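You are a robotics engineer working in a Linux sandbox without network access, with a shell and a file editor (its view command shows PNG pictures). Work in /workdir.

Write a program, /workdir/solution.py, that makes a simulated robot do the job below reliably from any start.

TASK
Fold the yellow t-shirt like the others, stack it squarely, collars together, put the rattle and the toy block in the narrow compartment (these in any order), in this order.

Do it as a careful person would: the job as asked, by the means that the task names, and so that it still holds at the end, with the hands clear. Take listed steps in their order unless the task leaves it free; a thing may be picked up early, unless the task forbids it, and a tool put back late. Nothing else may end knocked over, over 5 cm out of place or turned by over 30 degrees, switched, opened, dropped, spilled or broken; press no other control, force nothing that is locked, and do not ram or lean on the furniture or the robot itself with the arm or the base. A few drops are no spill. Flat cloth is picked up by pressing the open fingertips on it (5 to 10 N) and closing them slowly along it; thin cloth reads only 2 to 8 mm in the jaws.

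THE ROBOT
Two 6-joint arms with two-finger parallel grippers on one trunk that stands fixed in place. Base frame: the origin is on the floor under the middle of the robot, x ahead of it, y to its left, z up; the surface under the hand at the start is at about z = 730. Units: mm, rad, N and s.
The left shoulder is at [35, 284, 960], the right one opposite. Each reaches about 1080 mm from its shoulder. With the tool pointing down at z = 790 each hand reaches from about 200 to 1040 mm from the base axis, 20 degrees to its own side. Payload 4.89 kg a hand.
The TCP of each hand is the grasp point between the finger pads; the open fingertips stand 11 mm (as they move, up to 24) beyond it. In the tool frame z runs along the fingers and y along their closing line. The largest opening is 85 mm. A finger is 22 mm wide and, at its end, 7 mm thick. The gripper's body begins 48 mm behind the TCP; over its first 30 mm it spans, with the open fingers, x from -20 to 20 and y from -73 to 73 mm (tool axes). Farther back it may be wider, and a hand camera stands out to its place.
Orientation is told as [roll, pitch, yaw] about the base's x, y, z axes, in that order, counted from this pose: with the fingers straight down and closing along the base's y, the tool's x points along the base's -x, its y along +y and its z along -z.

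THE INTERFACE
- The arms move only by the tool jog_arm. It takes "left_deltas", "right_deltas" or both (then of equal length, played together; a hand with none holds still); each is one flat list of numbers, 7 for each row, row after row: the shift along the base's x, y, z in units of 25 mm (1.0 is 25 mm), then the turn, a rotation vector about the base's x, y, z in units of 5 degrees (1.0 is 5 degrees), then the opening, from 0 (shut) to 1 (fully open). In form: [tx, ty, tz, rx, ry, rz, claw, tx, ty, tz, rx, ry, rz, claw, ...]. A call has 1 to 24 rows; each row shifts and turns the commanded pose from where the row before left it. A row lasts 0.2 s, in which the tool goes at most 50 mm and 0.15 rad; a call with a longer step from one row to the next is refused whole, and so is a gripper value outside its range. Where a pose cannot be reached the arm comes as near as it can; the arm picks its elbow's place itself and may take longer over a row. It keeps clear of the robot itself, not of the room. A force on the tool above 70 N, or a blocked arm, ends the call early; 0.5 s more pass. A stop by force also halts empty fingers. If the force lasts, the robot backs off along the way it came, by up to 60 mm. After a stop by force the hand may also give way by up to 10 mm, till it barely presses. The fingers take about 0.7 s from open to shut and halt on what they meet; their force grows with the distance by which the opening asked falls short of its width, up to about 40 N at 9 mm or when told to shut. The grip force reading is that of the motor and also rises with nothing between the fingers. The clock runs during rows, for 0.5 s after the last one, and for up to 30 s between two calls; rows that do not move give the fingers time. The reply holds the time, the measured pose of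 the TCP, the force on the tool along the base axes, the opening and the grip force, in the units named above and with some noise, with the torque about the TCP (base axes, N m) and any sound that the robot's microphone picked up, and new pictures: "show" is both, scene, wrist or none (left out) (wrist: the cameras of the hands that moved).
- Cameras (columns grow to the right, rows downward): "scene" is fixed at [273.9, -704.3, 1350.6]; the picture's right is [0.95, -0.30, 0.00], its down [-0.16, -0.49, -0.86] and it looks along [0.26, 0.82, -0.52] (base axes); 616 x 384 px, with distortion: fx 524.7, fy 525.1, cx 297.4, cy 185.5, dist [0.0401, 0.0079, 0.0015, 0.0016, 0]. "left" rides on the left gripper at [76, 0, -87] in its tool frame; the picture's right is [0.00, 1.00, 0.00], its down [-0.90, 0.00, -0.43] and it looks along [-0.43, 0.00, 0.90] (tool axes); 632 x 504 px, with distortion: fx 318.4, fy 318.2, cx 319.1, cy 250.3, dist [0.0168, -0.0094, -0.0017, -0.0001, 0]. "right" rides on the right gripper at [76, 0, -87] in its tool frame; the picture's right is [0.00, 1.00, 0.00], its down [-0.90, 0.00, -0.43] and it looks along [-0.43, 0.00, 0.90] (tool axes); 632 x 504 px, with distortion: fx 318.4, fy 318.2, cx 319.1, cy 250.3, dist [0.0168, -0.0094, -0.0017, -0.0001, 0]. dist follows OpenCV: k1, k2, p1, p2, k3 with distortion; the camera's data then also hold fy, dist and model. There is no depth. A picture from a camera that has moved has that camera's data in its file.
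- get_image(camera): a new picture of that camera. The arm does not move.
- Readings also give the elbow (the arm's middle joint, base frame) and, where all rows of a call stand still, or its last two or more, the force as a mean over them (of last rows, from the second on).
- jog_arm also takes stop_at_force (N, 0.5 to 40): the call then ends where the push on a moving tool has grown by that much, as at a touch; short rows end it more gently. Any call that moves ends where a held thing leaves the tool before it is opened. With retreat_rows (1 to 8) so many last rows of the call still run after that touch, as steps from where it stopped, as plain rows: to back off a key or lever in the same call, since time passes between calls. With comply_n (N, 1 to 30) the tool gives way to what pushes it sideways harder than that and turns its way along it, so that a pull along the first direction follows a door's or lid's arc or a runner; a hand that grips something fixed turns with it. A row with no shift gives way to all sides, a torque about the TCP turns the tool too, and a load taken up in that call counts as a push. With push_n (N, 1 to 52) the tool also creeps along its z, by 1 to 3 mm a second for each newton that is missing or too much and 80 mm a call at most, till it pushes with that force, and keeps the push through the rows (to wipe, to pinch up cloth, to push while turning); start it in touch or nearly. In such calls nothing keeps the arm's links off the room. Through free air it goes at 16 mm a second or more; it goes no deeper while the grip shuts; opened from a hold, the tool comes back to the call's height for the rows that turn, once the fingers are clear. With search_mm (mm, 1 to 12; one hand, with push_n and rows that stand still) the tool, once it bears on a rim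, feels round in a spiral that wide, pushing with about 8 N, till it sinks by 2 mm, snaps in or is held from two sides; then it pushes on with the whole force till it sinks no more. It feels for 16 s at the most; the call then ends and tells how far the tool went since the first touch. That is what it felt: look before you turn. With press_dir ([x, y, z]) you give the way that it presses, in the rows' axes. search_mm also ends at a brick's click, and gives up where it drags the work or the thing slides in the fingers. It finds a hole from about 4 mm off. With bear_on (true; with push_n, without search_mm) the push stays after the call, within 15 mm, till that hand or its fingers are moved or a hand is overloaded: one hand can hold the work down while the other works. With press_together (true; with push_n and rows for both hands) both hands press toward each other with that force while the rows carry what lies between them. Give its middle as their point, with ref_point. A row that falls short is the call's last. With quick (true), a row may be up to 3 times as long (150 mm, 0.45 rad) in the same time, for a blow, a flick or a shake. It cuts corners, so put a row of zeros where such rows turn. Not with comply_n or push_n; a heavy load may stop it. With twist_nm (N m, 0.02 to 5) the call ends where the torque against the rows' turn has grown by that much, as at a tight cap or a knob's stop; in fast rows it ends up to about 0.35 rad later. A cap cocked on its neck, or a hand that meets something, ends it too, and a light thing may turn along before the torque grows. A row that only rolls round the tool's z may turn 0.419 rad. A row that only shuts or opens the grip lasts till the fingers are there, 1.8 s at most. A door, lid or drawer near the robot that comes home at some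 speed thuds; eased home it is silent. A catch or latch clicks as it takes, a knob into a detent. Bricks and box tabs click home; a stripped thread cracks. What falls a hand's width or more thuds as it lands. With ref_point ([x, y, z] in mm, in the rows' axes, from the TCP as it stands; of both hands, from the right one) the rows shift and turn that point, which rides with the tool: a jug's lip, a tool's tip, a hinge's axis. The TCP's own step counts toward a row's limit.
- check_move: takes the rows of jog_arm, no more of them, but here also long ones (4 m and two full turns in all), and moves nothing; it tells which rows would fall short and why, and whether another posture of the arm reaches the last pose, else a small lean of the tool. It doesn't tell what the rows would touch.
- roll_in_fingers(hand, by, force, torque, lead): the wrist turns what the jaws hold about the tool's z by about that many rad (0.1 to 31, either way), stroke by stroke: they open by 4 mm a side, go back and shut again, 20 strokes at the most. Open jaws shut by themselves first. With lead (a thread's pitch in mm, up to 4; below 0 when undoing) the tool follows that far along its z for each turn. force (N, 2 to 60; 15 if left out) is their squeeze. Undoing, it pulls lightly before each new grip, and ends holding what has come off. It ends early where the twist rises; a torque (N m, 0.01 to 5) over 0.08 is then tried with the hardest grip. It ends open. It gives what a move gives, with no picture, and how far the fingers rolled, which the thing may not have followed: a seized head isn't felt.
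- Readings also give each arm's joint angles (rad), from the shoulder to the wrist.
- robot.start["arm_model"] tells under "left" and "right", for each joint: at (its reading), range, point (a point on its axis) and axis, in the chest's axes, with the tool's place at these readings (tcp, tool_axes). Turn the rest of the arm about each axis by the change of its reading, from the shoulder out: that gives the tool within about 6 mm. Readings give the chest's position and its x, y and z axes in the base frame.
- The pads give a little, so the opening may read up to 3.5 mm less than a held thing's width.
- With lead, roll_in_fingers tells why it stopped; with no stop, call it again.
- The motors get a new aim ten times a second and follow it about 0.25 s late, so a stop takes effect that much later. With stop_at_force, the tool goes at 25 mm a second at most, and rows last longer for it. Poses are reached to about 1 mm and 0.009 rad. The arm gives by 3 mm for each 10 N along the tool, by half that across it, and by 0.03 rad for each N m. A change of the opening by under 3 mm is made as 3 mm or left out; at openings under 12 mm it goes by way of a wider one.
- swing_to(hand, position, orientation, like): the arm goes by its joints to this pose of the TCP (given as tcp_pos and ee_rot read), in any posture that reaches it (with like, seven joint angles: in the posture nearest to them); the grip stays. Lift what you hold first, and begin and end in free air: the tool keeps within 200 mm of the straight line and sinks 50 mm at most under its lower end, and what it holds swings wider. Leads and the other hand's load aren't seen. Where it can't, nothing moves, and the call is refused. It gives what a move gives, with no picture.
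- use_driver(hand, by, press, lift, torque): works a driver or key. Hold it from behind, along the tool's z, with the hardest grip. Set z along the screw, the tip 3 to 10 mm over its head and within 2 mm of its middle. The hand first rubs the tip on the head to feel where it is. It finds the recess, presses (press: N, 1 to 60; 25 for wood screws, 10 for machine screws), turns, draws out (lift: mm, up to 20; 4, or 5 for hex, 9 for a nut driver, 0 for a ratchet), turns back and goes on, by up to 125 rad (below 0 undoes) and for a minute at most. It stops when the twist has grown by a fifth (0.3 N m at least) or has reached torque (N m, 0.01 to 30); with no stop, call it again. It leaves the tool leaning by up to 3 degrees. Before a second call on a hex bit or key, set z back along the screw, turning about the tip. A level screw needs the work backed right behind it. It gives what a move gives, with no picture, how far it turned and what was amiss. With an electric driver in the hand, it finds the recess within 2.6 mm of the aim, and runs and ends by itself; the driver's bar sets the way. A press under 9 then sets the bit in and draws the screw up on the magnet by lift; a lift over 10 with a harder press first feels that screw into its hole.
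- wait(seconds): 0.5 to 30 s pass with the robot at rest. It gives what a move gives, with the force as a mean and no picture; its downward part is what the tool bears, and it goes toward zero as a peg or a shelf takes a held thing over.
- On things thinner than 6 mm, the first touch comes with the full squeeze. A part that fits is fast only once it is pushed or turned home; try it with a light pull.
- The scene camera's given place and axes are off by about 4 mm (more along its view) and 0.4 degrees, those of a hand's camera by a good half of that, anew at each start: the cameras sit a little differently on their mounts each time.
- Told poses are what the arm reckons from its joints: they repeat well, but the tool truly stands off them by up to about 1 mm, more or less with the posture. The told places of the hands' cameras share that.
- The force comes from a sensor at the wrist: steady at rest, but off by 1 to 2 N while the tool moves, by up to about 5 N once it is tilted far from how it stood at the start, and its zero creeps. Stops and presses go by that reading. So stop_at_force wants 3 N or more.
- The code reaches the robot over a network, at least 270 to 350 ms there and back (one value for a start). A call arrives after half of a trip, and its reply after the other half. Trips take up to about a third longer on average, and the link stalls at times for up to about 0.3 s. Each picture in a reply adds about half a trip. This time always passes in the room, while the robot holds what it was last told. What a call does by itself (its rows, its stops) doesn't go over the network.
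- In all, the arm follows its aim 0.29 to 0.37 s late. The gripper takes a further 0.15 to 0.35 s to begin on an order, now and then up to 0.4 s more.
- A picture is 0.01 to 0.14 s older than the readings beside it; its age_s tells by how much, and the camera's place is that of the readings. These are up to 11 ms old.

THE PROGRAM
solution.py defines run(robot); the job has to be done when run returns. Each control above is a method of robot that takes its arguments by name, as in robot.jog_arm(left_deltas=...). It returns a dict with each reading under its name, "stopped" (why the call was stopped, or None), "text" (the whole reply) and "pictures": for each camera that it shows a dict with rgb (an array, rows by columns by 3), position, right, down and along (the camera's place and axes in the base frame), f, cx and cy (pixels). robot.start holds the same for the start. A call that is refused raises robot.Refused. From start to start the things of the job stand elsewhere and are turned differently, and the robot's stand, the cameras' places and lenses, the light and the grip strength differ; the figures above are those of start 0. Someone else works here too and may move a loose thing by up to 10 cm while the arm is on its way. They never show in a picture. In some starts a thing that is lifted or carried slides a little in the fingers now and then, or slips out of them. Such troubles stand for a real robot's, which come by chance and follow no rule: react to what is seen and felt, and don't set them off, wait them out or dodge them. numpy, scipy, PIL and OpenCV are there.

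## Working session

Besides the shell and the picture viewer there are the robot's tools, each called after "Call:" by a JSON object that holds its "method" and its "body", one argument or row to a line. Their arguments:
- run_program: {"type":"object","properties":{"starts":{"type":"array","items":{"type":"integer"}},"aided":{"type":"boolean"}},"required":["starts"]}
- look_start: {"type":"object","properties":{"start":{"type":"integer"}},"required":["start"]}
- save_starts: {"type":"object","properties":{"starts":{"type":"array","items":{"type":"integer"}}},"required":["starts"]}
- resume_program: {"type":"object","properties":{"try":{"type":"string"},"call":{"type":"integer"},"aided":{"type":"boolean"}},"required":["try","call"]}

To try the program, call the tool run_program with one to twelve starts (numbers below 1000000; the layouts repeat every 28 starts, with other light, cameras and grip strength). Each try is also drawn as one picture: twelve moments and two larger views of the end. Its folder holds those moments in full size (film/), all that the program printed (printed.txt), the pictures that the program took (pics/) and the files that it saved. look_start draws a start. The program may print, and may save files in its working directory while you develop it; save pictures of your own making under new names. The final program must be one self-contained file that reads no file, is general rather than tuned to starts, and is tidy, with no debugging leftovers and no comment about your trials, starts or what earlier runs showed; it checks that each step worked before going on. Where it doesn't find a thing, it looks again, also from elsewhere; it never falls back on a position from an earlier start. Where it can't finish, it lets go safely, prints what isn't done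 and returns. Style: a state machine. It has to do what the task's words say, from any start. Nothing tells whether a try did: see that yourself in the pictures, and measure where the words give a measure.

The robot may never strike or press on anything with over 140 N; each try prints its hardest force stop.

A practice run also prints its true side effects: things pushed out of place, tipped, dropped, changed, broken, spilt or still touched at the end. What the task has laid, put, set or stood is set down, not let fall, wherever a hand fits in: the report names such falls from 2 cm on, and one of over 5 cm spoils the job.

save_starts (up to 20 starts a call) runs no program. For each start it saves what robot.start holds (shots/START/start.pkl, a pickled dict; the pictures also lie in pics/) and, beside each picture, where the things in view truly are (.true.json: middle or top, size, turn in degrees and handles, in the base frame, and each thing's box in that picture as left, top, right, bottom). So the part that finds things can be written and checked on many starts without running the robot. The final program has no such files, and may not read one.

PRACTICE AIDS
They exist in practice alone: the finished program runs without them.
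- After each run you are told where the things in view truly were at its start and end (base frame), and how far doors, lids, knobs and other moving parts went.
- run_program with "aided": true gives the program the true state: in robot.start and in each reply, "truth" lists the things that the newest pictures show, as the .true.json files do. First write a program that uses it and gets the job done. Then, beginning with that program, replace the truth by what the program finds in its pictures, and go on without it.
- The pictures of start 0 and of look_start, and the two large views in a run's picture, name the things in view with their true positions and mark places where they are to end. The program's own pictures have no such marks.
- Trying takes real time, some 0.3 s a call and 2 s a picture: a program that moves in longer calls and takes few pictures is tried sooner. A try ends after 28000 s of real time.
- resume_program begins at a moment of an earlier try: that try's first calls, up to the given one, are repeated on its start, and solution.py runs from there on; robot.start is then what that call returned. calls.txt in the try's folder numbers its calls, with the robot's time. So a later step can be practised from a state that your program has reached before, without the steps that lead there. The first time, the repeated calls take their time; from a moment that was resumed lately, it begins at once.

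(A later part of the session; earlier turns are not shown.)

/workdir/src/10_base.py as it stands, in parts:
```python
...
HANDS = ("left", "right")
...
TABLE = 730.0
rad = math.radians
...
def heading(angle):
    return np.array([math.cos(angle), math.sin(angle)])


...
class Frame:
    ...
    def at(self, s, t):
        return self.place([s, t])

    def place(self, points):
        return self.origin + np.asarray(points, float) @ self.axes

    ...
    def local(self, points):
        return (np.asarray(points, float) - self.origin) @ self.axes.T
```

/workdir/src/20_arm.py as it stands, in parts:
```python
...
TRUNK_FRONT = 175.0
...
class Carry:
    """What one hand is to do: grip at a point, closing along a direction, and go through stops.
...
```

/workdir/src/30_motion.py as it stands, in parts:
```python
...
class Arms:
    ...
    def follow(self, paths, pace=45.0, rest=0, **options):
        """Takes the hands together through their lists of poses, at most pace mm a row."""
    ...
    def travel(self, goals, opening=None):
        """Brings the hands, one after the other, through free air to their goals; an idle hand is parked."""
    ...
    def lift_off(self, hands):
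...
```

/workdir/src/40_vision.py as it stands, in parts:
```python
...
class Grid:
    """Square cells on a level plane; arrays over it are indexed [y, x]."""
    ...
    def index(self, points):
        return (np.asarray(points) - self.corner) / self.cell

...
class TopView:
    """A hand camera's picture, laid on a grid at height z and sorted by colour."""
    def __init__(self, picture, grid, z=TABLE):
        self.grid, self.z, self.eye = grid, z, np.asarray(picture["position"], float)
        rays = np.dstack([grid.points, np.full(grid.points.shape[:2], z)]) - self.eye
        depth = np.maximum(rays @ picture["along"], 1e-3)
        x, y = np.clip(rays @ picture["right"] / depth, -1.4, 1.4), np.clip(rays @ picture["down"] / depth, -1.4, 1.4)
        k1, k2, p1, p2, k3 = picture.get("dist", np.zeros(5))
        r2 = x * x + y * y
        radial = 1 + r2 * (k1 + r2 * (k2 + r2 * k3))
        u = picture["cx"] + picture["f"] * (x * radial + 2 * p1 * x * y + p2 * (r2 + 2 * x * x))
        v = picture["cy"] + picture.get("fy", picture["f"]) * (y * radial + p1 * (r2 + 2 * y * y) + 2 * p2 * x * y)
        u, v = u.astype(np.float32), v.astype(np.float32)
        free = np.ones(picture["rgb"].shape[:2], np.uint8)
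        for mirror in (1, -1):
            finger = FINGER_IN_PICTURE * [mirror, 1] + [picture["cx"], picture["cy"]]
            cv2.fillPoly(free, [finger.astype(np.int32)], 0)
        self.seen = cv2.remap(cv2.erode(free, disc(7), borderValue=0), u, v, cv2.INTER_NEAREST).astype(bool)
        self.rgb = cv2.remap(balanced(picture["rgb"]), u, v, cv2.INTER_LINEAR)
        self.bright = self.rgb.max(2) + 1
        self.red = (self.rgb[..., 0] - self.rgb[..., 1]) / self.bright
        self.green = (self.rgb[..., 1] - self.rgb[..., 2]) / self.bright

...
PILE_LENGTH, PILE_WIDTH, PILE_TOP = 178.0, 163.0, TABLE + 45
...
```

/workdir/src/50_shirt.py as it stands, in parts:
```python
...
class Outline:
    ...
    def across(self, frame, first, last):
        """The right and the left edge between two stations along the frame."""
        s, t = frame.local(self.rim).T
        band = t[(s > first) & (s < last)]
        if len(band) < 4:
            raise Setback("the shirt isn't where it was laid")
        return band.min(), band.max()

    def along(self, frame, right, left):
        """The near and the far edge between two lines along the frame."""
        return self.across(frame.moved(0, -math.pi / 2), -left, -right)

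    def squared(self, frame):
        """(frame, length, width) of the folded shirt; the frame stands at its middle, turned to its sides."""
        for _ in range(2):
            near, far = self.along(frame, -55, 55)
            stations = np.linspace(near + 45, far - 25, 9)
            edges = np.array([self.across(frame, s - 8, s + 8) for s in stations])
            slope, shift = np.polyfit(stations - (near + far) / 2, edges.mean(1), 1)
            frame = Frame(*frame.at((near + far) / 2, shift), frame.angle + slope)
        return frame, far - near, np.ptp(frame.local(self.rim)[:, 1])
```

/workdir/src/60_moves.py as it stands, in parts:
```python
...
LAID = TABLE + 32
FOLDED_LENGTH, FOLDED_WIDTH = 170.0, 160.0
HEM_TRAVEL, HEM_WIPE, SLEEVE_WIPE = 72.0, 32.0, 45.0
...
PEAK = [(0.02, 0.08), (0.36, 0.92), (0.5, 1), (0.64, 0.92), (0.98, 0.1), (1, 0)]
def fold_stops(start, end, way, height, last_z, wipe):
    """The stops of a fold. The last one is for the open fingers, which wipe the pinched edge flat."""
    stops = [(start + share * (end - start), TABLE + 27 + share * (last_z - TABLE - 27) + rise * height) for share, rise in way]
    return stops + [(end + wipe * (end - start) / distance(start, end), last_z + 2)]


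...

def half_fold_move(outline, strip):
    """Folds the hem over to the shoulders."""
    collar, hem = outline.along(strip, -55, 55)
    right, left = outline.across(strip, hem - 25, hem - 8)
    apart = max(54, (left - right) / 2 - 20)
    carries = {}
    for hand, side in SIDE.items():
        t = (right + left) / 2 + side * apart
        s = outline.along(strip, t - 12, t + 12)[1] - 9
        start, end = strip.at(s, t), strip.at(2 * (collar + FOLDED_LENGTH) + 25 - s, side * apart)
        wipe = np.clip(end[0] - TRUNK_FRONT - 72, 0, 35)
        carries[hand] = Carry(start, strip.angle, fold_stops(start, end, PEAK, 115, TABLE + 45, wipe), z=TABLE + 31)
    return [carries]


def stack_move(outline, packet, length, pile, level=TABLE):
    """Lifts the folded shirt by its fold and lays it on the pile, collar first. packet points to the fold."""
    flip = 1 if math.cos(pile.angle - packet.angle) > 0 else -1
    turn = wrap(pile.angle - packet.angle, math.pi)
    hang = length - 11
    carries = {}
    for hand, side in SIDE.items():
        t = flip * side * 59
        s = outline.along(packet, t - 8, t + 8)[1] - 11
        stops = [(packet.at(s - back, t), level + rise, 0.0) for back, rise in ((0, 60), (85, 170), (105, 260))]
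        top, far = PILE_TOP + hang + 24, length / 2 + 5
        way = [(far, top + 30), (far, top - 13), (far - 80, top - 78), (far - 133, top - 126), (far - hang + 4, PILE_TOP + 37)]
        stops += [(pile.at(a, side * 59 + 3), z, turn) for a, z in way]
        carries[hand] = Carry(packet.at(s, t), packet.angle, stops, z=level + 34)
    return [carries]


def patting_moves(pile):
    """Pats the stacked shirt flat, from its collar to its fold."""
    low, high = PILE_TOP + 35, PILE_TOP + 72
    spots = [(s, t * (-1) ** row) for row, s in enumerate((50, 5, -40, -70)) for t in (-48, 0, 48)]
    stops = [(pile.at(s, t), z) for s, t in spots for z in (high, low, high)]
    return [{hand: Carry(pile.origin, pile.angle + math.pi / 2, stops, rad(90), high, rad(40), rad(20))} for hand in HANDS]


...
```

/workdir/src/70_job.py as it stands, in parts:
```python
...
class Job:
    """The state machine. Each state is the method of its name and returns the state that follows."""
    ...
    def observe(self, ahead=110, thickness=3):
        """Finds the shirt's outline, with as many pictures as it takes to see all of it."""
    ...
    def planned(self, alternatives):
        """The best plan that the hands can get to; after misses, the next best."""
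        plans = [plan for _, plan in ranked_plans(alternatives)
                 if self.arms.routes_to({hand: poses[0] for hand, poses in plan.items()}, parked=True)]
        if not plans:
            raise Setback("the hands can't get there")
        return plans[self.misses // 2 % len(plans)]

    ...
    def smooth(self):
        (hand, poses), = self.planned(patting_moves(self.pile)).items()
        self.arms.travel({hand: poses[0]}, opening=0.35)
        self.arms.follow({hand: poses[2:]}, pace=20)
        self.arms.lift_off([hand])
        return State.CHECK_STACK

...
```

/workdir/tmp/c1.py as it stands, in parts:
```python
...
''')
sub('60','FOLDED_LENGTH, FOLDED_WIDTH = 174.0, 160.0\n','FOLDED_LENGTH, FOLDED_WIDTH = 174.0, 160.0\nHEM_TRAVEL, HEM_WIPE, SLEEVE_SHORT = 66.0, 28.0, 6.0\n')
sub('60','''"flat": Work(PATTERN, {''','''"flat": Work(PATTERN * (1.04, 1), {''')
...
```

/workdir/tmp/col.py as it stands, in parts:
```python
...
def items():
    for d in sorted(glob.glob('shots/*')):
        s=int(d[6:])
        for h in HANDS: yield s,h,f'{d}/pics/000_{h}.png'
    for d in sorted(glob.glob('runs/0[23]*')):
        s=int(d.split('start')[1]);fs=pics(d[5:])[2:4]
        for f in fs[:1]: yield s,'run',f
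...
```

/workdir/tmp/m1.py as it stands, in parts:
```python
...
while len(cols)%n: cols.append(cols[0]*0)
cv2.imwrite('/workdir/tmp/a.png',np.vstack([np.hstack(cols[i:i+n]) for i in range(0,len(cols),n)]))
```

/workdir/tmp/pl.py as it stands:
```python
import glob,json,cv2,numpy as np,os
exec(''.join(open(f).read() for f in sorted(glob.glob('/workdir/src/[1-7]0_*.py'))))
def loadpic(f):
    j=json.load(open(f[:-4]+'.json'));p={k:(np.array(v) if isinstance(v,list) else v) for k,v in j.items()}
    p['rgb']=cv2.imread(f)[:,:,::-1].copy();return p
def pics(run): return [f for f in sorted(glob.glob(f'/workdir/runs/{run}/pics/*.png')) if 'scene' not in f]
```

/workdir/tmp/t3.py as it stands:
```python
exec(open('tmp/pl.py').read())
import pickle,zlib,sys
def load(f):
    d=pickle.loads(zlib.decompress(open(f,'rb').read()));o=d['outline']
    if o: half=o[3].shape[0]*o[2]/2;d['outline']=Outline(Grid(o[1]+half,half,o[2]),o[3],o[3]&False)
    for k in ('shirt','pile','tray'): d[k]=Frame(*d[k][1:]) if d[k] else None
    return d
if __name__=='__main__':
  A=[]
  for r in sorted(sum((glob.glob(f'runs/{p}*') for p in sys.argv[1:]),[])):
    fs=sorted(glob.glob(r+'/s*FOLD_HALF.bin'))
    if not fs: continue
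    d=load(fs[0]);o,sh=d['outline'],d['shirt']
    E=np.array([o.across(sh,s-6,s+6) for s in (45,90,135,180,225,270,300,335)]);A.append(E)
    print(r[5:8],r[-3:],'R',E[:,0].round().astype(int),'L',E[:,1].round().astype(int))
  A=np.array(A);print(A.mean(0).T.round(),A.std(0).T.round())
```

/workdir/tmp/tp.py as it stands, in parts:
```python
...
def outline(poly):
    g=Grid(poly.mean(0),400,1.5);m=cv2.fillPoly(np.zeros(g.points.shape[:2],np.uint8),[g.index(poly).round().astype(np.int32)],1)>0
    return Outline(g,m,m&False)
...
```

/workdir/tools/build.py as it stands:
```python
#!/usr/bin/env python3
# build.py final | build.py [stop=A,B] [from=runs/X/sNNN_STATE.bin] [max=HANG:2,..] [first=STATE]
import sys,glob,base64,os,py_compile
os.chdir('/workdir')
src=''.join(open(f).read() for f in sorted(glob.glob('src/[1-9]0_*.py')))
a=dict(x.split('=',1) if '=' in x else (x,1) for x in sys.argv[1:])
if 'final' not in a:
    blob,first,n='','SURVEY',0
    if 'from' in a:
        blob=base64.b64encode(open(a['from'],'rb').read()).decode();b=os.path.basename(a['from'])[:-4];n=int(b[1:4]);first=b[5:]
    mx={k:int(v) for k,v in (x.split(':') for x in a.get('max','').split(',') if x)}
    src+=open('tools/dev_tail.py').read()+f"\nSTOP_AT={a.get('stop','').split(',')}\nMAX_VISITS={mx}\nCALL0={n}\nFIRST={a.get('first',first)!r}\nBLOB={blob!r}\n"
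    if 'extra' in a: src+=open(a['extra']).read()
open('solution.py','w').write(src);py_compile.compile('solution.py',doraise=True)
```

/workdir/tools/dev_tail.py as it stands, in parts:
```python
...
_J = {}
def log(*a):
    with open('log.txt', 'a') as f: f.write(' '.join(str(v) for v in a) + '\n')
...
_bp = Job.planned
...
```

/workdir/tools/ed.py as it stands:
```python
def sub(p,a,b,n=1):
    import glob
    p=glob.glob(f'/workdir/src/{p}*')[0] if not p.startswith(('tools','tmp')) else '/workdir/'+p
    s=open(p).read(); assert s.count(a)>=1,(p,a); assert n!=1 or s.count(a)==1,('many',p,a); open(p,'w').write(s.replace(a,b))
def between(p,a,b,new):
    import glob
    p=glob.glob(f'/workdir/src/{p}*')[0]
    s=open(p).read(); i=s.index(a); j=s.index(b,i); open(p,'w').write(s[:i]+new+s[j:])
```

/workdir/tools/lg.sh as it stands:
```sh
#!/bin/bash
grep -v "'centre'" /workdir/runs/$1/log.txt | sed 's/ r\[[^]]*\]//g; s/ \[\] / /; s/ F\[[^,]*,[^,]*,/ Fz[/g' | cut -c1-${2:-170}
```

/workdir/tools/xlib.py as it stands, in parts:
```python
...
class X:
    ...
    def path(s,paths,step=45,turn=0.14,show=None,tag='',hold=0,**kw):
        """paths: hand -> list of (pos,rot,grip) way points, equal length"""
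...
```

```bash
cd /workdir; cat > tmp/t4.py <<'E'
import sys;A=sys.argv[1:];__name__='x'
exec(open('tmp/t3.py').read())
import re
ims=[]
for r in [glob.glob(f'runs/0[3-9]*_start{a}')[-1] for a in A]:
    d=load(sorted(glob.glob(r+'/s*FOLD_HALF.bin'))[-1]);o=d['outline'];strip=o.squared(d['shirt'])[0]
    L=open(r+'/log.txt').read();L=L[L.rindex('== STACK'):];k=int(re.search(r'pic (\d+)',L).group(1))
    p=loadpic([f for f in pics(r[5:]) if not os.path.basename(f).startswith('000')][k-1])
    g=Grid(strip.at(-85,0),105,0.6);v=TopView(p,g,TABLE+12);im=v.rgb.astype(np.float32);im=np.clip((im/np.percentile(im,99))**1.8*255,0,255).astype(np.uint8)[:,:,::-1].copy()
    for q in g.index(o.rim[::3]).round().astype(int): cv2.circle(im,tuple(int(x) for x in q),1,(0,0,255),-1)
    im=im.transpose(1,0,2)[::-1,::-1].copy();cv2.putText(im,r[-3:]+' eye %d'%strip.local(p['position'][:2])[1],(2,14),0,0.5,(255,255,255),1);ims.append(im)
while len(ims)%5: ims.append(ims[0]*0)
cv2.imwrite('tmp/a.png',np.vstack([np.hstack(ims[i:i+5]) for i in range(0,len(ims),5)]))
E
python3 tmp/t4.py 422 429 434 455 463 464 467 469 473 475; for s in 455 463 467 475 434 422; do grep -A40 '== FOLD_HALF' runs/03[89]_start$s/log.txt | grep -h 'plan\|pinch' | grep -v 'y[-0-9]* l[0-9]*\] \[[^[]*$^' | cut -c1-250 | awk 'NF>20 || /pinch/' | head -6; echo; done
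```

```text
    plan left [649 225 761 y-89 l0] [643 225 767 y-89 l0] [537 224 869 y-89 l0] [493 224 881 y-89 l0] [449 223 874 y-89 l0] [343 223 786 y-89 l0] [337 222 775 y-89 l0] [302 222 777 y-89 l0]
    plan right [654 115 761 y91 l10] [648 115 767 y91 l10] [539 114 869 y91 l10] [494 114 881 y91 l10] [450 114 874 y91 l10] [341 113 786 y91 l10] [335 113 775 y91 l10] [300 113 777 y91 l10]
    pinch left[649 224 758 y-89 l0] w6.0 right[654 116 758 y91 l10] w2.8
    plan left [466 239 764 y-85 l0] [466 239 790 y-85 l0] [382 231 900 y-85 l0] [362 229 990 y-85 l0] [799 122 988 y-85 l0] [799 122 945 y-85 l0] [720 115 880 y-85 l0] [667 110 832 y-85 l0] [645 108 812 y-85 l0]
    plan right [477 122 764 y95 l0] [477 122 790 y95 l0] [392 114 900 y95 l0] [373 112 990 y95 l0] [809 4 988 y95 l0] [809 4 945 y95 l0] [730 -3 880 y95 l0] [677 -7 832 y95 l0] [655 -9 812 y95 l0]
    pinch left[466 240 762 y-85 l0] w6.9 right[477 122 761 y96 l0] w8.0

    plan left [640 -67 761 y-90 l0] [634 -67 767 y-90 l0] [533 -67 869 y-90 l0] [492 -67 881 y-90 l0] [450 -67 874 y-90 l0] [350 -67 786 y-90 l0] [344 -67 775 y-90 l0] [309 -67 777 y-90 l0]
    plan right [644 -176 761 y90 l10] [638 -176 767 y90 l10] [534 -176 869 y90 l10] [491 -176 881 y90 l10] [449 -176 874 y90 l10] [345 -176 786 y90 l10] [339 -176 775 y90 l10] [304 -176 777 y90 l10]
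    pinch left[640 -67 758 y-90 l0] w4.8 right[645 -175 758 y90 l10] w5.2
    plan left [465 -58 764 y-86 l0] [465 -58 790 y-86 l0] [380 -64 900 y-86 l0] [360 -65 990 y-86 l0] [744 -166 985 y-83 l6] [744 -166 942 y-83 l3] [665 -176 877 y-83 l0] [612 -183 829 y-83 l0] [593 -185 812 y-83 l0]
    plan right [465 -177 764 y94 l0] [465 -177 790 y94 l0] [380 -182 900 y94 l0] [360 -183 990 y94 l0] [759 -283 985 y97 l0] [759 -283 942 y97 l0] [679 -293 877 y97 l0] [627 -300 829 y97 l0] [608 -302 812 y97 l0]
    pinch left[465 -59 762 y-87 l0] w7.2 right[464 -176 762 y94 l0] w7.6

    plan left [852 51 761 y-92 l10] [846 51 767 y-92 l10] [739 56 869 y-92 l10] [696 58 881 y-92 l10] [652 60 874 y-92 l10] [545 65 786 y-92 l10] [539 66 775 y-92 l10] [504 67 777 y-92 l10]
    plan right [852 -59 761 y88 l0] [845 -58 767 y88 l0] [736 -53 869 y88 l0] [692 -51 881 y88 l0] [647 -49 874 y88 l0] [538 -44 786 y88 l0] [531 -44 775 y88 l0] [496 -42 777 y88 l0]
    pinch left[852 50 758 y-92 l10] w4.1 right[851 -59 757 y88 l0] w3.1
    plan left [663 77 764 y-85 l0] [663 77 790 y-85 l0] [578 69 900 y-85 l0] [558 68 990 y-85 l0] [884 -212 993 y-76 l42] [884 -212 950 y-76 l39] [806 -231 885 y-76 l21] [755 -244 837 y-76 l12] [728 -251 812 y-76 l9]
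    plan right [663 -41 764 y95 l0] [663 -41 790 y95 l0] [579 -49 900 y95 l0] [559 -51 990 y95 l0] [913 -326 993 y104 l0] [913 -326 950 y104 l0] [835 -346 885 y104 l0] [784 -359 837 y104 l0] [758 -366 812 y104 l0]
    pinch left[662 77 762 y-85 l0] w6.8 right[663 -41 761 y95 l0] w6.8

    plan left [635 309 761 y-90 l0] [629 309 767 y-90 l0] [524 311 869 y-90 l0] [481 311 881 y-90 l0] [438 312 874 y-90 l0] [334 313 786 y-90 l0] [328 313 775 y-90 l3] [293 313 777 y-90 l9]
    plan right [635 200 761 y90 l10] [629 200 767 y90 l10] [524 201 869 y90 l10] [481 202 881 y90 l10] [438 202 874 y90 l10] [333 203 786 y90 l10] [327 203 775 y90 l10] [292 204 777 y90 l10]
    pinch left[634 309 758 y-91 l0] w4.4 right[635 201 759 y90 l10] w7.5
    plan left [456 319 764 y-89 l0] [456 319 790 y-89 l0] [371 317 900 y-89 l0] [351 317 990 y-89 l0] [789 210 984 y-99 l0] [789 210 941 y-99 l0] [710 223 876 y-99 l0] [658 232 828 y-99 l0] [639 235 812 y-99 l0]
    plan right [454 201 764 y91 l0] [454 201 790 y91 l0] [369 199 900 y91 l0] [349 199 990 y91 l0] [770 94 984 y81 l3] [770 94 941 y81 l0] [691 107 876 y81 l0] [639 115 828 y81 l0] [621 118 812 y81 l0]
    pinch left[455 319 762 y-88 l0] w6.0 right[454 201 762 y91 l0] w7.3

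    plan left [602 46 761 y-90 l0] [596 46 767 y-90 l0] [492 47 869 y-90 l0] [450 47 881 y-90 l0] [407 48 874 y-90 l0] [303 49 786 y-90 l0] [297 49 775 y-90 l0] [262 49 777 y-90 l0]
    plan right [605 -63 761 y90 l10] [599 -63 767 y90 l10] [493 -62 869 y90 l10] [449 -62 881 y90 l10] [405 -62 874 y90 l10] [299 -61 786 y90 l10] [293 -61 775 y90 l10] [258 -60 777 y90 l10]
    pinch left[602 46 758 y-91 l0] w8.4 right[605 -62 757 y90 l10] w4.2
    plan left [422 56 764 y-87 l0] [422 56 790 y-87 l0] [337 51 900 y-87 l0] [317 50 990 y-87 l0] [732 -124 994 y-76 l0] [732 -124 951 y-76 l0] [654 -143 886 y-76 l0] [603 -156 838 y-76 l0] [575 -163 812 y-76 l0]
    plan right [424 -62 764 y93 l0] [424 -62 790 y93 l0] [339 -67 900 y93 l0] [319 -68 990 y93 l0] [760 -238 994 y104 l0] [760 -238 951 y104 l0] [683 -258 886 y104 l0] [631 -270 838 y104 l0] [604 -277 812 y104 l0]
    pinch left[422 56 762 y-87 l0] w7.2 right[425 -62 761 y94 l0] w7.6

    plan left [651 94 761 y-91 l10] [645 94 767 y-91 l10] [541 95 869 y-91 l10] [498 96 881 y-91 l10] [455 96 874 y-91 l10] [351 97 786 y-91 l10] [345 97 775 y-91 l10] [310 98 777 y-91 l10]
    plan right [655 -15 761 y89 l0] [649 -15 767 y89 l0] [541 -14 869 y89 l0] [496 -14 881 y89 l0] [452 -13 874 y89 l0] [344 -12 786 y89 l0] [337 -12 775 y89 l0] [302 -12 777 y89 l0]
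    pinch left[651 92 759 y-91 l10] w2.8 right[655 -16 757 y89 l0] w3.6
    plan left [480 101 764 y-91 l0] [480 101 790 y-91 l0] [395 103 900 y-91 l0] [375 103 990 y-91 l0] [792 -303 990 y-94 l39] [792 -303 947 y-94 l36] [712 -297 882 y-94 l15] [660 -293 834 y-94 l6] [635 -291 812 y-94 l0]
    plan right [479 -17 764 y89 l0] [479 -17 790 y89 l0] [394 -15 900 y89 l0] [374 -15 990 y89 l0] [783 -421 990 y86 l0] [783 -421 947 y86 l0] [704 -415 882 y86 l0] [651 -411 834 y86 l0] [626 -409 812 y86 l0]
    pinch left[481 101 762 y-91 l0] w6.4 right[480 -16 760 y89 l0] w5.2
```

View /workdir/tmp/a.png

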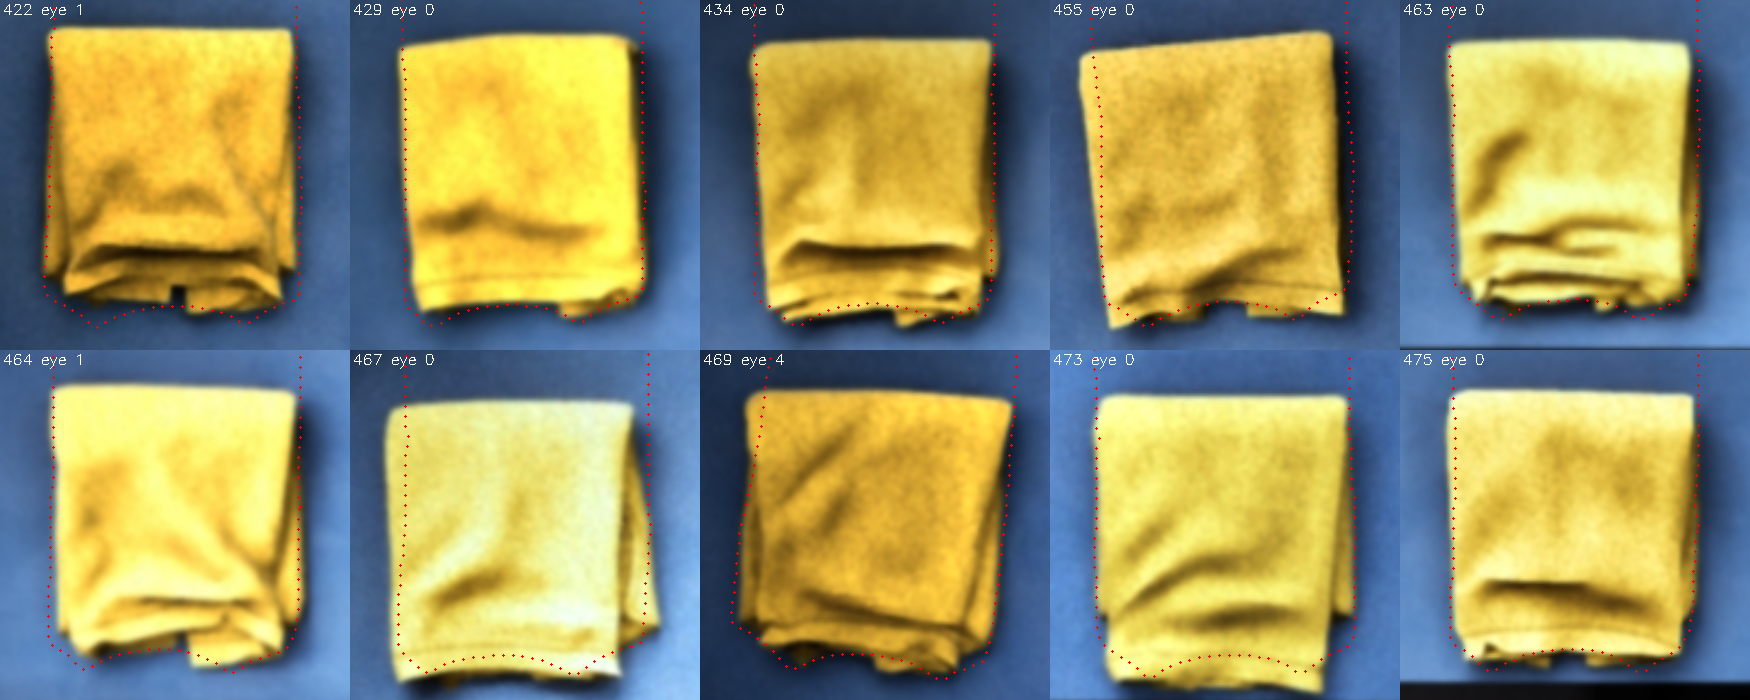

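```bash
cd /workdir; python3 - <<'E'
import sys; sys.path.insert(0,'tools')
from ed import *
sub('60','FOLDED_LENGTH, FOLDED_WIDTH = 170.0, 160.0','FOLDED_LENGTH, FOLDED_WIDTH = 174.0, 160.0')
between('60','def half_fold_move','def stack_move','''def half_fold_move(outline, strip):
    """Folds the hem over to the shoulders, or as near to them as the trunk lets the hands come."""
    collar, hem = outline.along(strip, -55, 55)
    right, left = outline.across(strip, hem - 25, hem - 8)
    apart = max(54, (left - right) / 2 - 20)
    ts = (right + left) / 2 + np.array([apart, -apart])
    grips = np.array([(outline.along(strip, t - 12, t + 12)[1] - 9, t) for t in ts])
    ends = strip.place(grips * [-1, 1] + [2 * (collar + FOLDED_LENGTH) + 25, 0])
    room = ends[:, 0].min() - TRUNK_FRONT - 72
    ends += max(0, -room) * heading(strip.angle)
    return [{hand: Carry(start, strip.angle, fold_stops(start, end, PEAK, 115, TABLE + 45, np.clip(room, 0, 35)), z=TABLE + 31)
             for hand, start, end in zip(HANDS, strip.place(grips), ends)}]


''')
sub('50','stations = np.linspace(near + 45, far - 25, 9)','stations = np.linspace(near + 45, min(far - 25, near + 250), 9)')
sub('60','def patting_moves(','''def squaring_moves(pile):
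    """Nudges the stacked shirt in from both sides with the shut fingers, until it is flush with the pile."""
    low, high, flush = PILE_TOP + 17, PILE_TOP + 75, PILE_WIDTH / 2 + 6
    stops = []
    for side, stations in ((1, (-55, 0, 35, 65)), (-1, (65, 35, 0, -55))):
        out = side * (flush + 32)
        stops += [(pile.at(stations[0], out), high)]
        stops += [(pile.at(s, t), low) for s in stations for t in (out, side * flush, out)]
        stops += [(pile.at(stations[-1], out), high)]
    return [{hand: Carry(pile.origin, pile.angle + math.pi / 2, stops, 0, high, rad(40), rad(12))} for hand in HANDS]


def patting_moves(''')
sub('70','''        (hand, poses), = self.planned(patting_moves(self.pile)).items()
        self.arms.travel({hand: poses[0]}, opening=0.35)
        self.arms.follow({hand: poses[2:]}, pace=20)
        self.arms.lift_off([hand])
''','''        for moves, opening in ((squaring_moves, 0.0), (patting_moves, 0.35)):
            (hand, poses), = self.planned(moves(self.pile)).items()
            self.arms.travel({hand: poses[2]}, opening)
            self.arms.follow({hand: poses[3:]}, pace=20)
        self.arms.lift_off([hand])
''')
E
cat > tmp/e7.py <<'E'
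_pl=Job.planned
def _pl2(self,alt):
    if _J['state']=='smooth':
        self.observe(ahead=50,thickness=12)
        return _bp(self,alt)
    return _pl(self,alt)
Job.planned=_pl2
E
cat tmp/e4.py >> tmp/e7.py; ls runs/039_start467/s*SMOOTH* runs/039_start475/s*SMOOTH* runs/039_start469/s*SMOOTH*;  tools/build.py from=$(ls runs/039_start467/s*SMOOTH*) stop=RETURN_TRAY,MAKE_ROOM max=CHECK_STACK:1,SMOOTH:1 extra=tmp/e7.py
```

```text
runs/039_start467/s112_SMOOTH.bin
runs/039_start469/s101_SMOOTH.bin
runs/039_start475/s107_SMOOTH.bin
```

```bash
cd /workdir && ls runs | tail -5 && wc -l src/* && cat src/60_moves.py
```

```text
039_start469
039_start470
039_start472
039_start473
039_start475
   74 src/10_base.py
  241 src/20_arm.py
  156 src/30_motion.py
  304 src/40_vision.py
  114 src/50_shirt.py
  191 src/60_moves.py
  581 src/70_job.py
 1661 total
# ---------------------------------------------------------------- the moves that fold

LAID = TABLE + 32
FOLDED_LENGTH, FOLDED_WIDTH = 174.0, 160.0
HEM_TRAVEL, HEM_WIPE, SLEEVE_WIPE = 72.0, 32.0, 45.0
# The ways of a fold, as (share of the distance, share of the height).
ARC = [((1 - math.cos(k * math.pi / 6)) / 2, math.sin(k * math.pi / 6)) for k in range(1, 7)]
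PEAK = [(0.02, 0.08), (0.36, 0.92), (0.5, 1), (0.64, 0.92), (0.98, 0.1), (1, 0)]


def fold_stops(start, end, way, height, last_z, wipe):
    """The stops of a fold. The last one is for the open fingers, which wipe the pinched edge flat."""
    stops = [(start + share * (end - start), TABLE + 27 + share * (last_z - TABLE - 27) + rise * height) for share, rise in way]
    return stops + [(end + wipe * (end - start) / distance(start, end), last_z + 2)]


def trail_move(hand, grip, inward, middle, place, level=TABLE):
    """Hangs the shirt from one corner and drags it out in a line, towards the hand's own side."""
    side = SIDE[hand]
    turn = wrap(place.angle - side * rad(69) - inward)
    way = [(-200, 1200), (-200, 1150), (-110, 1050), (40, 900), (170, 780), (200, 770)]
    stops = [(grip, level + 110, 0.0), (middle, 1200, turn)] + [(place.at(0, side * t), z, turn) for t, z in way]
    return Carry(grip, inward + side * rad(27), stops, slack=rad(45), z=level + 30)


def spread_move(hand, grip, inward, span, place):
    """One hand's part in hanging the shirt taut between two far corners and drawing it out."""
    side = SIDE[hand]
    turn = wrap(place.angle - side * math.pi / 2 - inward)
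    way = [(-250, 1060), (-250, 1010), (-40, 790), (0, LAID)]
    stops = [(grip, 900, 0.0)] + [(place.at(s, side * span / 2), z, turn) for s, z in way]
    return Carry(grip, inward, stops, slack=rad(45), z=TABLE + 30)


def lay_flat_move(shirt, place):
    """Lifts the shirt by its shoulders and lays it down hem first; it turns over if it lay collar away."""
    flip = 1 if math.cos(place.angle - shirt.angle) > 0 else -1
    turn = wrap(place.angle - shirt.angle, math.pi)
    carries = {}
    for hand, side in SIDE.items():
        t = flip * side
        way = [(350, 1115), (350, 1080), (113, 800), (59, LAID)]
        stops = [(shirt.at(120, t * 121), 1000, 0.0)] + [(place.at(s, side * 121), z, turn) for s, z in way]
        carries[hand] = Carry(shirt.at(62, t * 125), shirt.angle - t * rad(25), stops, slack=rad(15), z=TABLE + 30)
    return [carries]


def side_fold_move(outline, shirt, side):
    """Folds one side of the shirt, with its sleeve, towards the middle."""
    hem = outline.along(shirt, *sorted((side * 85, side * 110)))[1] - 15
    edge = abs(outline.across(shirt, hem - 10, hem + 5)[side > 0]) - 14
    stops = fold_stops(shirt.at(hem, side * edge), shirt.at(hem, side * (edge - HEM_TRAVEL)), ARC, 44, TABLE + 36, HEM_WIPE)
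    corner = Carry(shirt.at(hem, side * edge), shirt.angle + math.pi / 2, stops, slack=rad(15), z=TABLE + 30)
    s, t = (shirt.local(outline.rim) * [1, side]).T
    tip = np.argmax(t - 0.45 * s)
    s, t = s[tip] + 4, t[tip] - 15
    short = 22 if t < 170 else 0
    start, end = shirt.at(s, side * t), shirt.at(s, side * (FOLDED_WIDTH + short - t))
    stops = fold_stops(start, end, PEAK, 0.78 * (t - FOLDED_WIDTH / 2), TABLE + 38, SLEEVE_WIPE)
    sleeve = Carry(start, shirt.angle + math.pi / 2, stops, slack=rad(45), z=TABLE + 30)
    return [{hand: corner, OTHER[hand]: sleeve} for hand in HANDS]


def half_fold_move(outline, strip):
    """Folds the hem over to the shoulders, or as near to them as the trunk lets the hands come."""
    collar, hem = outline.along(strip, -55, 55)
    right, left = outline.across(strip, hem - 25, hem - 8)
    apart = max(54, (left - right) / 2 - 20)
    ts = (right + left) / 2 + np.array([apart, -apart])
    grips = np.array([(outline.along(strip, t - 12, t + 12)[1] - 9, t) for t in ts])
    ends = strip.place(grips * [-1, 1] + [2 * (collar + FOLDED_LENGTH) + 25, 0])
    room = ends[:, 0].min() - TRUNK_FRONT - 72
    ends += max(0, -room) * heading(strip.angle)
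    return [{hand: Carry(start, strip.angle, fold_stops(start, end, PEAK, 115, TABLE + 45, np.clip(room, 0, 35)), z=TABLE + 31)
             for hand, start, end in zip(HANDS, strip.place(grips), ends)}]


def stack_move(outline, packet, length, pile, level=TABLE):
    """Lifts the folded shirt by its fold and lays it on the pile, collar first. packet points to the fold."""
    flip = 1 if math.cos(pile.angle - packet.angle) > 0 else -1
    turn = wrap(pile.angle - packet.angle, math.pi)
    hang = length - 11
    carries = {}
    for hand, side in SIDE.items():
        t = flip * side * 59
        s = outline.along(packet, t - 8, t + 8)[1] - 11
        stops = [(packet.at(s - back, t), level + rise, 0.0) for back, rise in ((0, 60), (85, 170), (105, 260))]
        top, far = PILE_TOP + hang + 24, length / 2 + 5
        way = [(far, top + 30), (far, top - 13), (far - 80, top - 78), (far - 133, top - 126), (far - hang + 4, PILE_TOP + 37)]
        stops += [(pile.at(a, side * 59 + 3), z, turn) for a, z in way]
        carries[hand] = Carry(packet.at(s, t), packet.angle, stops, z=level + 34)
    return [carries]


def squaring_moves(pile):
    """Nudges the stacked shirt in from both sides with the shut fingers, until it is flush with the pile."""
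    low, high, flush = PILE_TOP + 17, PILE_TOP + 75, PILE_WIDTH / 2 + 6
    stops = []
    for side, stations in ((1, (-55, 0, 35, 65)), (-1, (65, 35, 0, -55))):
        out = side * (flush + 32)
        stops += [(pile.at(stations[0], out), high)]
        stops += [(pile.at(s, t), low) for s in stations for t in (out, side * flush, out)]
        stops += [(pile.at(stations[-1], out), high)]
    return [{hand: Carry(pile.origin, pile.angle + math.pi / 2, stops, 0, high, rad(40), rad(12))} for hand in HANDS]


def patting_moves(pile):
    """Pats the stacked shirt flat, from its collar to its fold."""
    low, high = PILE_TOP + 35, PILE_TOP + 72
    spots = [(s, t * (-1) ** row) for row, s in enumerate((50, 5, -40, -70)) for t in (-48, 0, 48)]
    stops = [(pile.at(s, t), z) for s, t in spots for z in (high, low, high)]
    return [{hand: Carry(pile.origin, pile.angle + math.pi / 2, stops, rad(90), high, rad(40), rad(20))} for hand in HANDS]


# ---------------------------------------------------------------- where there is room to work

Work = collections.namedtuple("Work", "ground grips angles")
WORK = {
    "trail": Work(np.array([(-40, -250), (45, -250), (95, 50), (95, 215), (-100, 215), (-100, 50)]),
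                  {"right": [(0, -200), (0, 170)], "left": [(0, 200), (0, -170)]}, {0: 0}),
    "spread": Work(np.array([(15, -215), (15, 215), (-170, 150), (-256, -115), (-170, -135)]),
                   {"right": [(0, -190), (-250, -190), (-170, 0)], "left": [(0, 190), (-250, 190)]},
                   {20: 0, 10: 0.1, 0: 0.3, -10: 0.8, -20: 1.5}),
    "flat": Work(PATTERN * (1.04, 1), {"right": [(335, -112), (335, 0), (96, 190), (59, -121)], "left": [(335, 112), (335, 0), (96, -190), (59, 121)]},
                 {0: 0, 10: 0.3, -10: 0.3, 20: 1.0, -20: 1.0}),
}


def reach_cost(hand, points):
    radius = np.linalg.norm(points - SHOULDER[hand][:2], axis=-1)
    return (np.maximum(radius - 850, 0) / 60) ** 2 + (np.maximum(275 - points[..., 0], 0) / 25) ** 2 + (radius / 1200) ** 2


def best_place(work, table, room, toys):
    """(cost, Frame) of the best place for this kind of work; a toy in the way adds to the cost."""
    origins = Grid((table.front + 190, table.right + 400), (190, 400), 12.0).points.reshape(-1, 1, 2)
    rim = traced(np.vstack([work.ground, work.ground[:1]]), 30)
    options = []
    for degrees, extra in work.angles.items():
        turned = Frame(0, 0, rad(degrees))
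        points = origins + turned.place(rim)
        cost = extra + (np.maximum(38 - room(points).min(1), 0) / 9) ** 2
        cost += (np.maximum(26 - table.inside(points).min(1), 0) / 7) ** 2
        for hand, grips in work.grips.items():
            cost += reach_cost(hand, origins + turned.place(grips)).sum(1)
        inner = origins + turned.place(np.vstack([rim, (rim + rim.mean(0)) / 2, rim.mean(0)]))
        for toy in toys:
            cost += 1.5 * (np.linalg.norm(inner - toy.origin, axis=-1).min(1) < TOY_ROOM)
        options.append((cost.min(), Frame(*origins[cost.argmin(), 0], rad(degrees))))
    return min(options, key=lambda option: option[0])


TOY_ROOM = 85.0
TOY_GRIP_Z, TOY_LIFT = TABLE + 27, 44.0
GRIP_LEAD = {"rattle": 26.0, "toy block": 0.0}


def toy_moves(name, toy, spot, ways, fits):
    """The ways to take a toy to the spot: squarely and to lie along one of the ways, or anyhow if they are None."""
    rattle, anyhow = name == "rattle", ways is None
    lead = GRIP_LEAD[name]
    closings = [math.pi / 2] if rattle else [0, math.pi / 2]
    turns = np.radians([0, 25, -25, 50, -50]) if anyhow else [wrap(way - toy.angle) for way in ways]
    slack, most_lean = (rad(55 if rattle else 15), rad(63)) if anyhow else (rad(15 if rattle else 0), rad(40))
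    moves = []
    for closing, turn, hand in itertools.product(closings, turns, HANDS):
        grip, end = toy.at(lead, 0), spot + lead * heading(toy.angle + turn)
        high = TOY_GRIP_Z + TOY_LIFT
        stops = [(grip, high, 0.0), (end, high, turn), (end, TOY_GRIP_Z - 4, turn)]
        moves.append({hand: Carry(grip, toy.angle + closing, stops, slack, TOY_GRIP_Z, most_lean, rad(6), fits)})
    return moves


def rake_moves(name, toy, tray):
    """Sweeps the shut fingers just over the tray's wall, outwards against the toy."""
    z, half = TABLE + 53, TRAY[0][:, :2].max(0)
    local = tray.local(toy.at(GRIP_LEAD[name], 0))
    outward = np.sign(local) * np.eye(2)[np.argmax(np.abs(local) - half)]
    wall = local - outward * (outward @ local - np.abs(outward) @ half)
    start, end = tray.place(wall - 13 * outward), tray.place(wall + 48 * outward)
    return [{hand: Carry(start, angle_of(end - start), [(end, z)], rad(15), z, rad(50), rad(6))} for hand in HANDS]


def tray_moves(tray, goal, side):
    """Slides the tray by the outer wall of its narrow compartment."""
    z = TABLE + 36
    return [{hand: Carry(tray.at(s, side * 157), tray.angle + math.pi / 2,
                         [(goal.at(s, side * 157), z, wrap(goal.angle - tray.angle))], z=z, most_lean=rad(50), more_lean=0)}
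            for hand in HANDS for s in (-10, -60)]
```

```bash
cd /workdir && cat src/10_base.py && cat tools/build.py && cat tmp/e7.py tmp/e4.py
```

```text
"""Folds the yellow t-shirt, stacks it on the pile and puts the two toys into the narrow compartment.

Lengths are in mm and angles in rad, in the base frame. A pose of a hand is the vector
[x, y, z, yaw, lean_x, lean_y]: the lean is the tilt of the fingers from straight down, as a
level vector that points the way they tilt.
"""
import collections
import contextlib
import enum
import itertools
import math

import cv2
import numpy as np
from scipy import ndimage, optimize
from scipy.spatial.transform import Rotation

HANDS = ("left", "right")
OTHER = {"left": "right", "right": "left"}
SIDE = {"left": 1, "right": -1}
TABLE = 730.0
rad = math.radians


class Setback(Exception):
    """A step did not work out; the job goes on from a new look at things."""


class NotFound(Setback):
    """The pictures don't show the thing, so the next look is taken with another camera."""


class Missed(Setback):
    """Nothing was taken hold of, so the same step can be tried again."""


# ---------------------------------------------------------------- plane geometry

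def heading(angle):
    return np.array([math.cos(angle), math.sin(angle)])


def angle_of(vector):
    return math.atan2(vector[1], vector[0])


def wrap(angle, period=2 * math.pi):
    return (angle + period / 2) % period - period / 2


def distance(a, b):
    return math.hypot(a[0] - b[0], a[1] - b[1])


class Frame:
    """A place and a direction on the table: s runs along the direction, t to its left."""

    def __init__(self, x, y, angle):
        self.origin, self.angle = np.array([x, y], float), float(angle)
        self.axes = np.array([heading(angle), heading(angle + math.pi / 2)])

    def at(self, s, t):
        return self.place([s, t])

    def place(self, points):
        return self.origin + np.asarray(points, float) @ self.axes

    def moved(self, shift, turn=0.0):
        return Frame(*(self.origin + shift), self.angle + turn)

    def local(self, points):
        return (np.asarray(points, float) - self.origin) @ self.axes.T


#!/usr/bin/env python3
# build.py final | build.py [stop=A,B] [from=runs/X/sNNN_STATE.bin] [max=HANG:2,..] [first=STATE]
import sys,glob,base64,os,py_compile
os.chdir('/workdir')
src=''.join(open(f).read() for f in sorted(glob.glob('src/[1-9]0_*.py')))
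a=dict(x.split('=',1) if '=' in x else (x,1) for x in sys.argv[1:])
if 'final' not in a:
    blob,first,n='','SURVEY',0
    if 'from' in a:
        blob=base64.b64encode(open(a['from'],'rb').read()).decode();b=os.path.basename(a['from'])[:-4];n=int(b[1:4]);first=b[5:]
    mx={k:int(v) for k,v in (x.split(':') for x in a.get('max','').split(',') if x)}
    src+=open('tools/dev_tail.py').read()+f"\nSTOP_AT={a.get('stop','').split(',')}\nMAX_VISITS={mx}\nCALL0={n}\nFIRST={a.get('first',first)!r}\nBLOB={blob!r}\n"
    if 'extra' in a: src+=open(a['extra']).read()
open('solution.py','w').write(src);py_compile.compile('solution.py',doraise=True)
_pl=Job.planned
def _pl2(self,alt):
    if _J['state']=='smooth':
        self.observe(ahead=50,thickness=12)
        return _bp(self,alt)
    return _pl(self,alt)
Job.planned=_pl2
_PILES= [[696.0, -248.0], [869.0, -162.0], [696.0, -350.0], [854.0, -276.0], [807.0, -206.0], [852.0, -312.0], [797.0, -345.0], [713.0, 56.0], [738.0, -276.0], [662.0, -375.0], [873.0, -356.0], [678.0, -235.0], [728.0, -208.0], [847.0, -321.0], [653.0, -202.0], [666.0, -239.0], [601.0, -180.0], [593.0, -172.0], [741.0, -351.0], [926.0, -356.0], [553.0, -261.0], [797.0, -372.0], [555.0, -217.0], [824.0, -172.0], [666.0, -238.0], [788.0, -151.0], [836.0, -209.0], [687.0, 162.0]]
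def _lid(job):
    p=job.tray_home.place(job.tray.local(job.pile.origin));return int(np.argmin(np.linalg.norm(np.array(_PILES)-p,axis=1)))
def closeup(job,pt,tag,h=235):
    pic=job.arms.look(np.add(pt,(25,0)),h);v=TopView(pic,Grid(pt,110,0.7),TABLE+8);_J['cu']=_J.get('cu',0)+1
    cv2.imwrite('c%d_%s.png'%(_J['cu'],tag),v.rgb.astype(np.uint8)[:,:,::-1].transpose(1,0,2)[::-1,::-1])


_cs=Job.check_stack
def _cs2(self):
    r=_cs(self)
    local = self.pile.local(self.outline.rim)
    log('RESULT edges',(np.array([local.min(0), local.max(0)]) - np.outer([-0.5, 0.5], [PILE_LENGTH, PILE_WIDTH])).ravel().round(),'turn %.1f'%math.degrees(wrap(self.shirt.angle+math.pi-self.pile.angle)))
    if r is State.RETURN_TRAY:
        side_views(self)
    return r
Job.check_stack=_cs2
_PILES= [[696.0, -248.0], [869.0, -162.0], [696.0, -350.0], [854.0, -276.0], [807.0, -206.0], [852.0, -312.0], [797.0, -345.0], [713.0, 56.0], [738.0, -276.0], [662.0, -375.0], [873.0, -356.0], [678.0, -235.0], [728.0, -208.0], [847.0, -321.0], [653.0, -202.0], [666.0, -239.0], [601.0, -180.0], [593.0, -172.0], [741.0, -351.0], [926.0, -356.0], [553.0, -261.0], [797.0, -372.0], [555.0, -217.0], [824.0, -172.0], [666.0, -238.0], [788.0, -151.0], [836.0, -209.0], [687.0, 162.0]]
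def _lid(job):
    p=job.tray_home.place(job.tray.local(job.pile.origin));return int(np.argmin(np.linalg.norm(np.array(_PILES)-p,axis=1)))
def closeup(job,pt,tag,h=235):
    pic=job.arms.look(np.add(pt,(25,0)),h);v=TopView(pic,Grid(pt,110,0.7),TABLE+8);_J['cu']=_J.get('cu',0)+1
    cv2.imwrite('c%d_%s.png'%(_J['cu'],tag),v.rgb.astype(np.uint8)[:,:,::-1].transpose(1,0,2)[::-1,::-1])


_cs=Job.check_stack
def _cs2(self):
    r=_cs(self)
    local = self.pile.local(self.outline.rim)
    log('RESULT edges',(np.array([local.min(0), local.max(0)]) - np.outer([-0.5, 0.5], [PILE_LENGTH, PILE_WIDTH])).ravel().round(),'turn %.1f'%math.degrees(wrap(self.shirt.angle+math.pi-self.pile.angle)))
    if r is State.RETURN_TRAY:
        side_views(self)
    return r
Job.check_stack=_cs2
```

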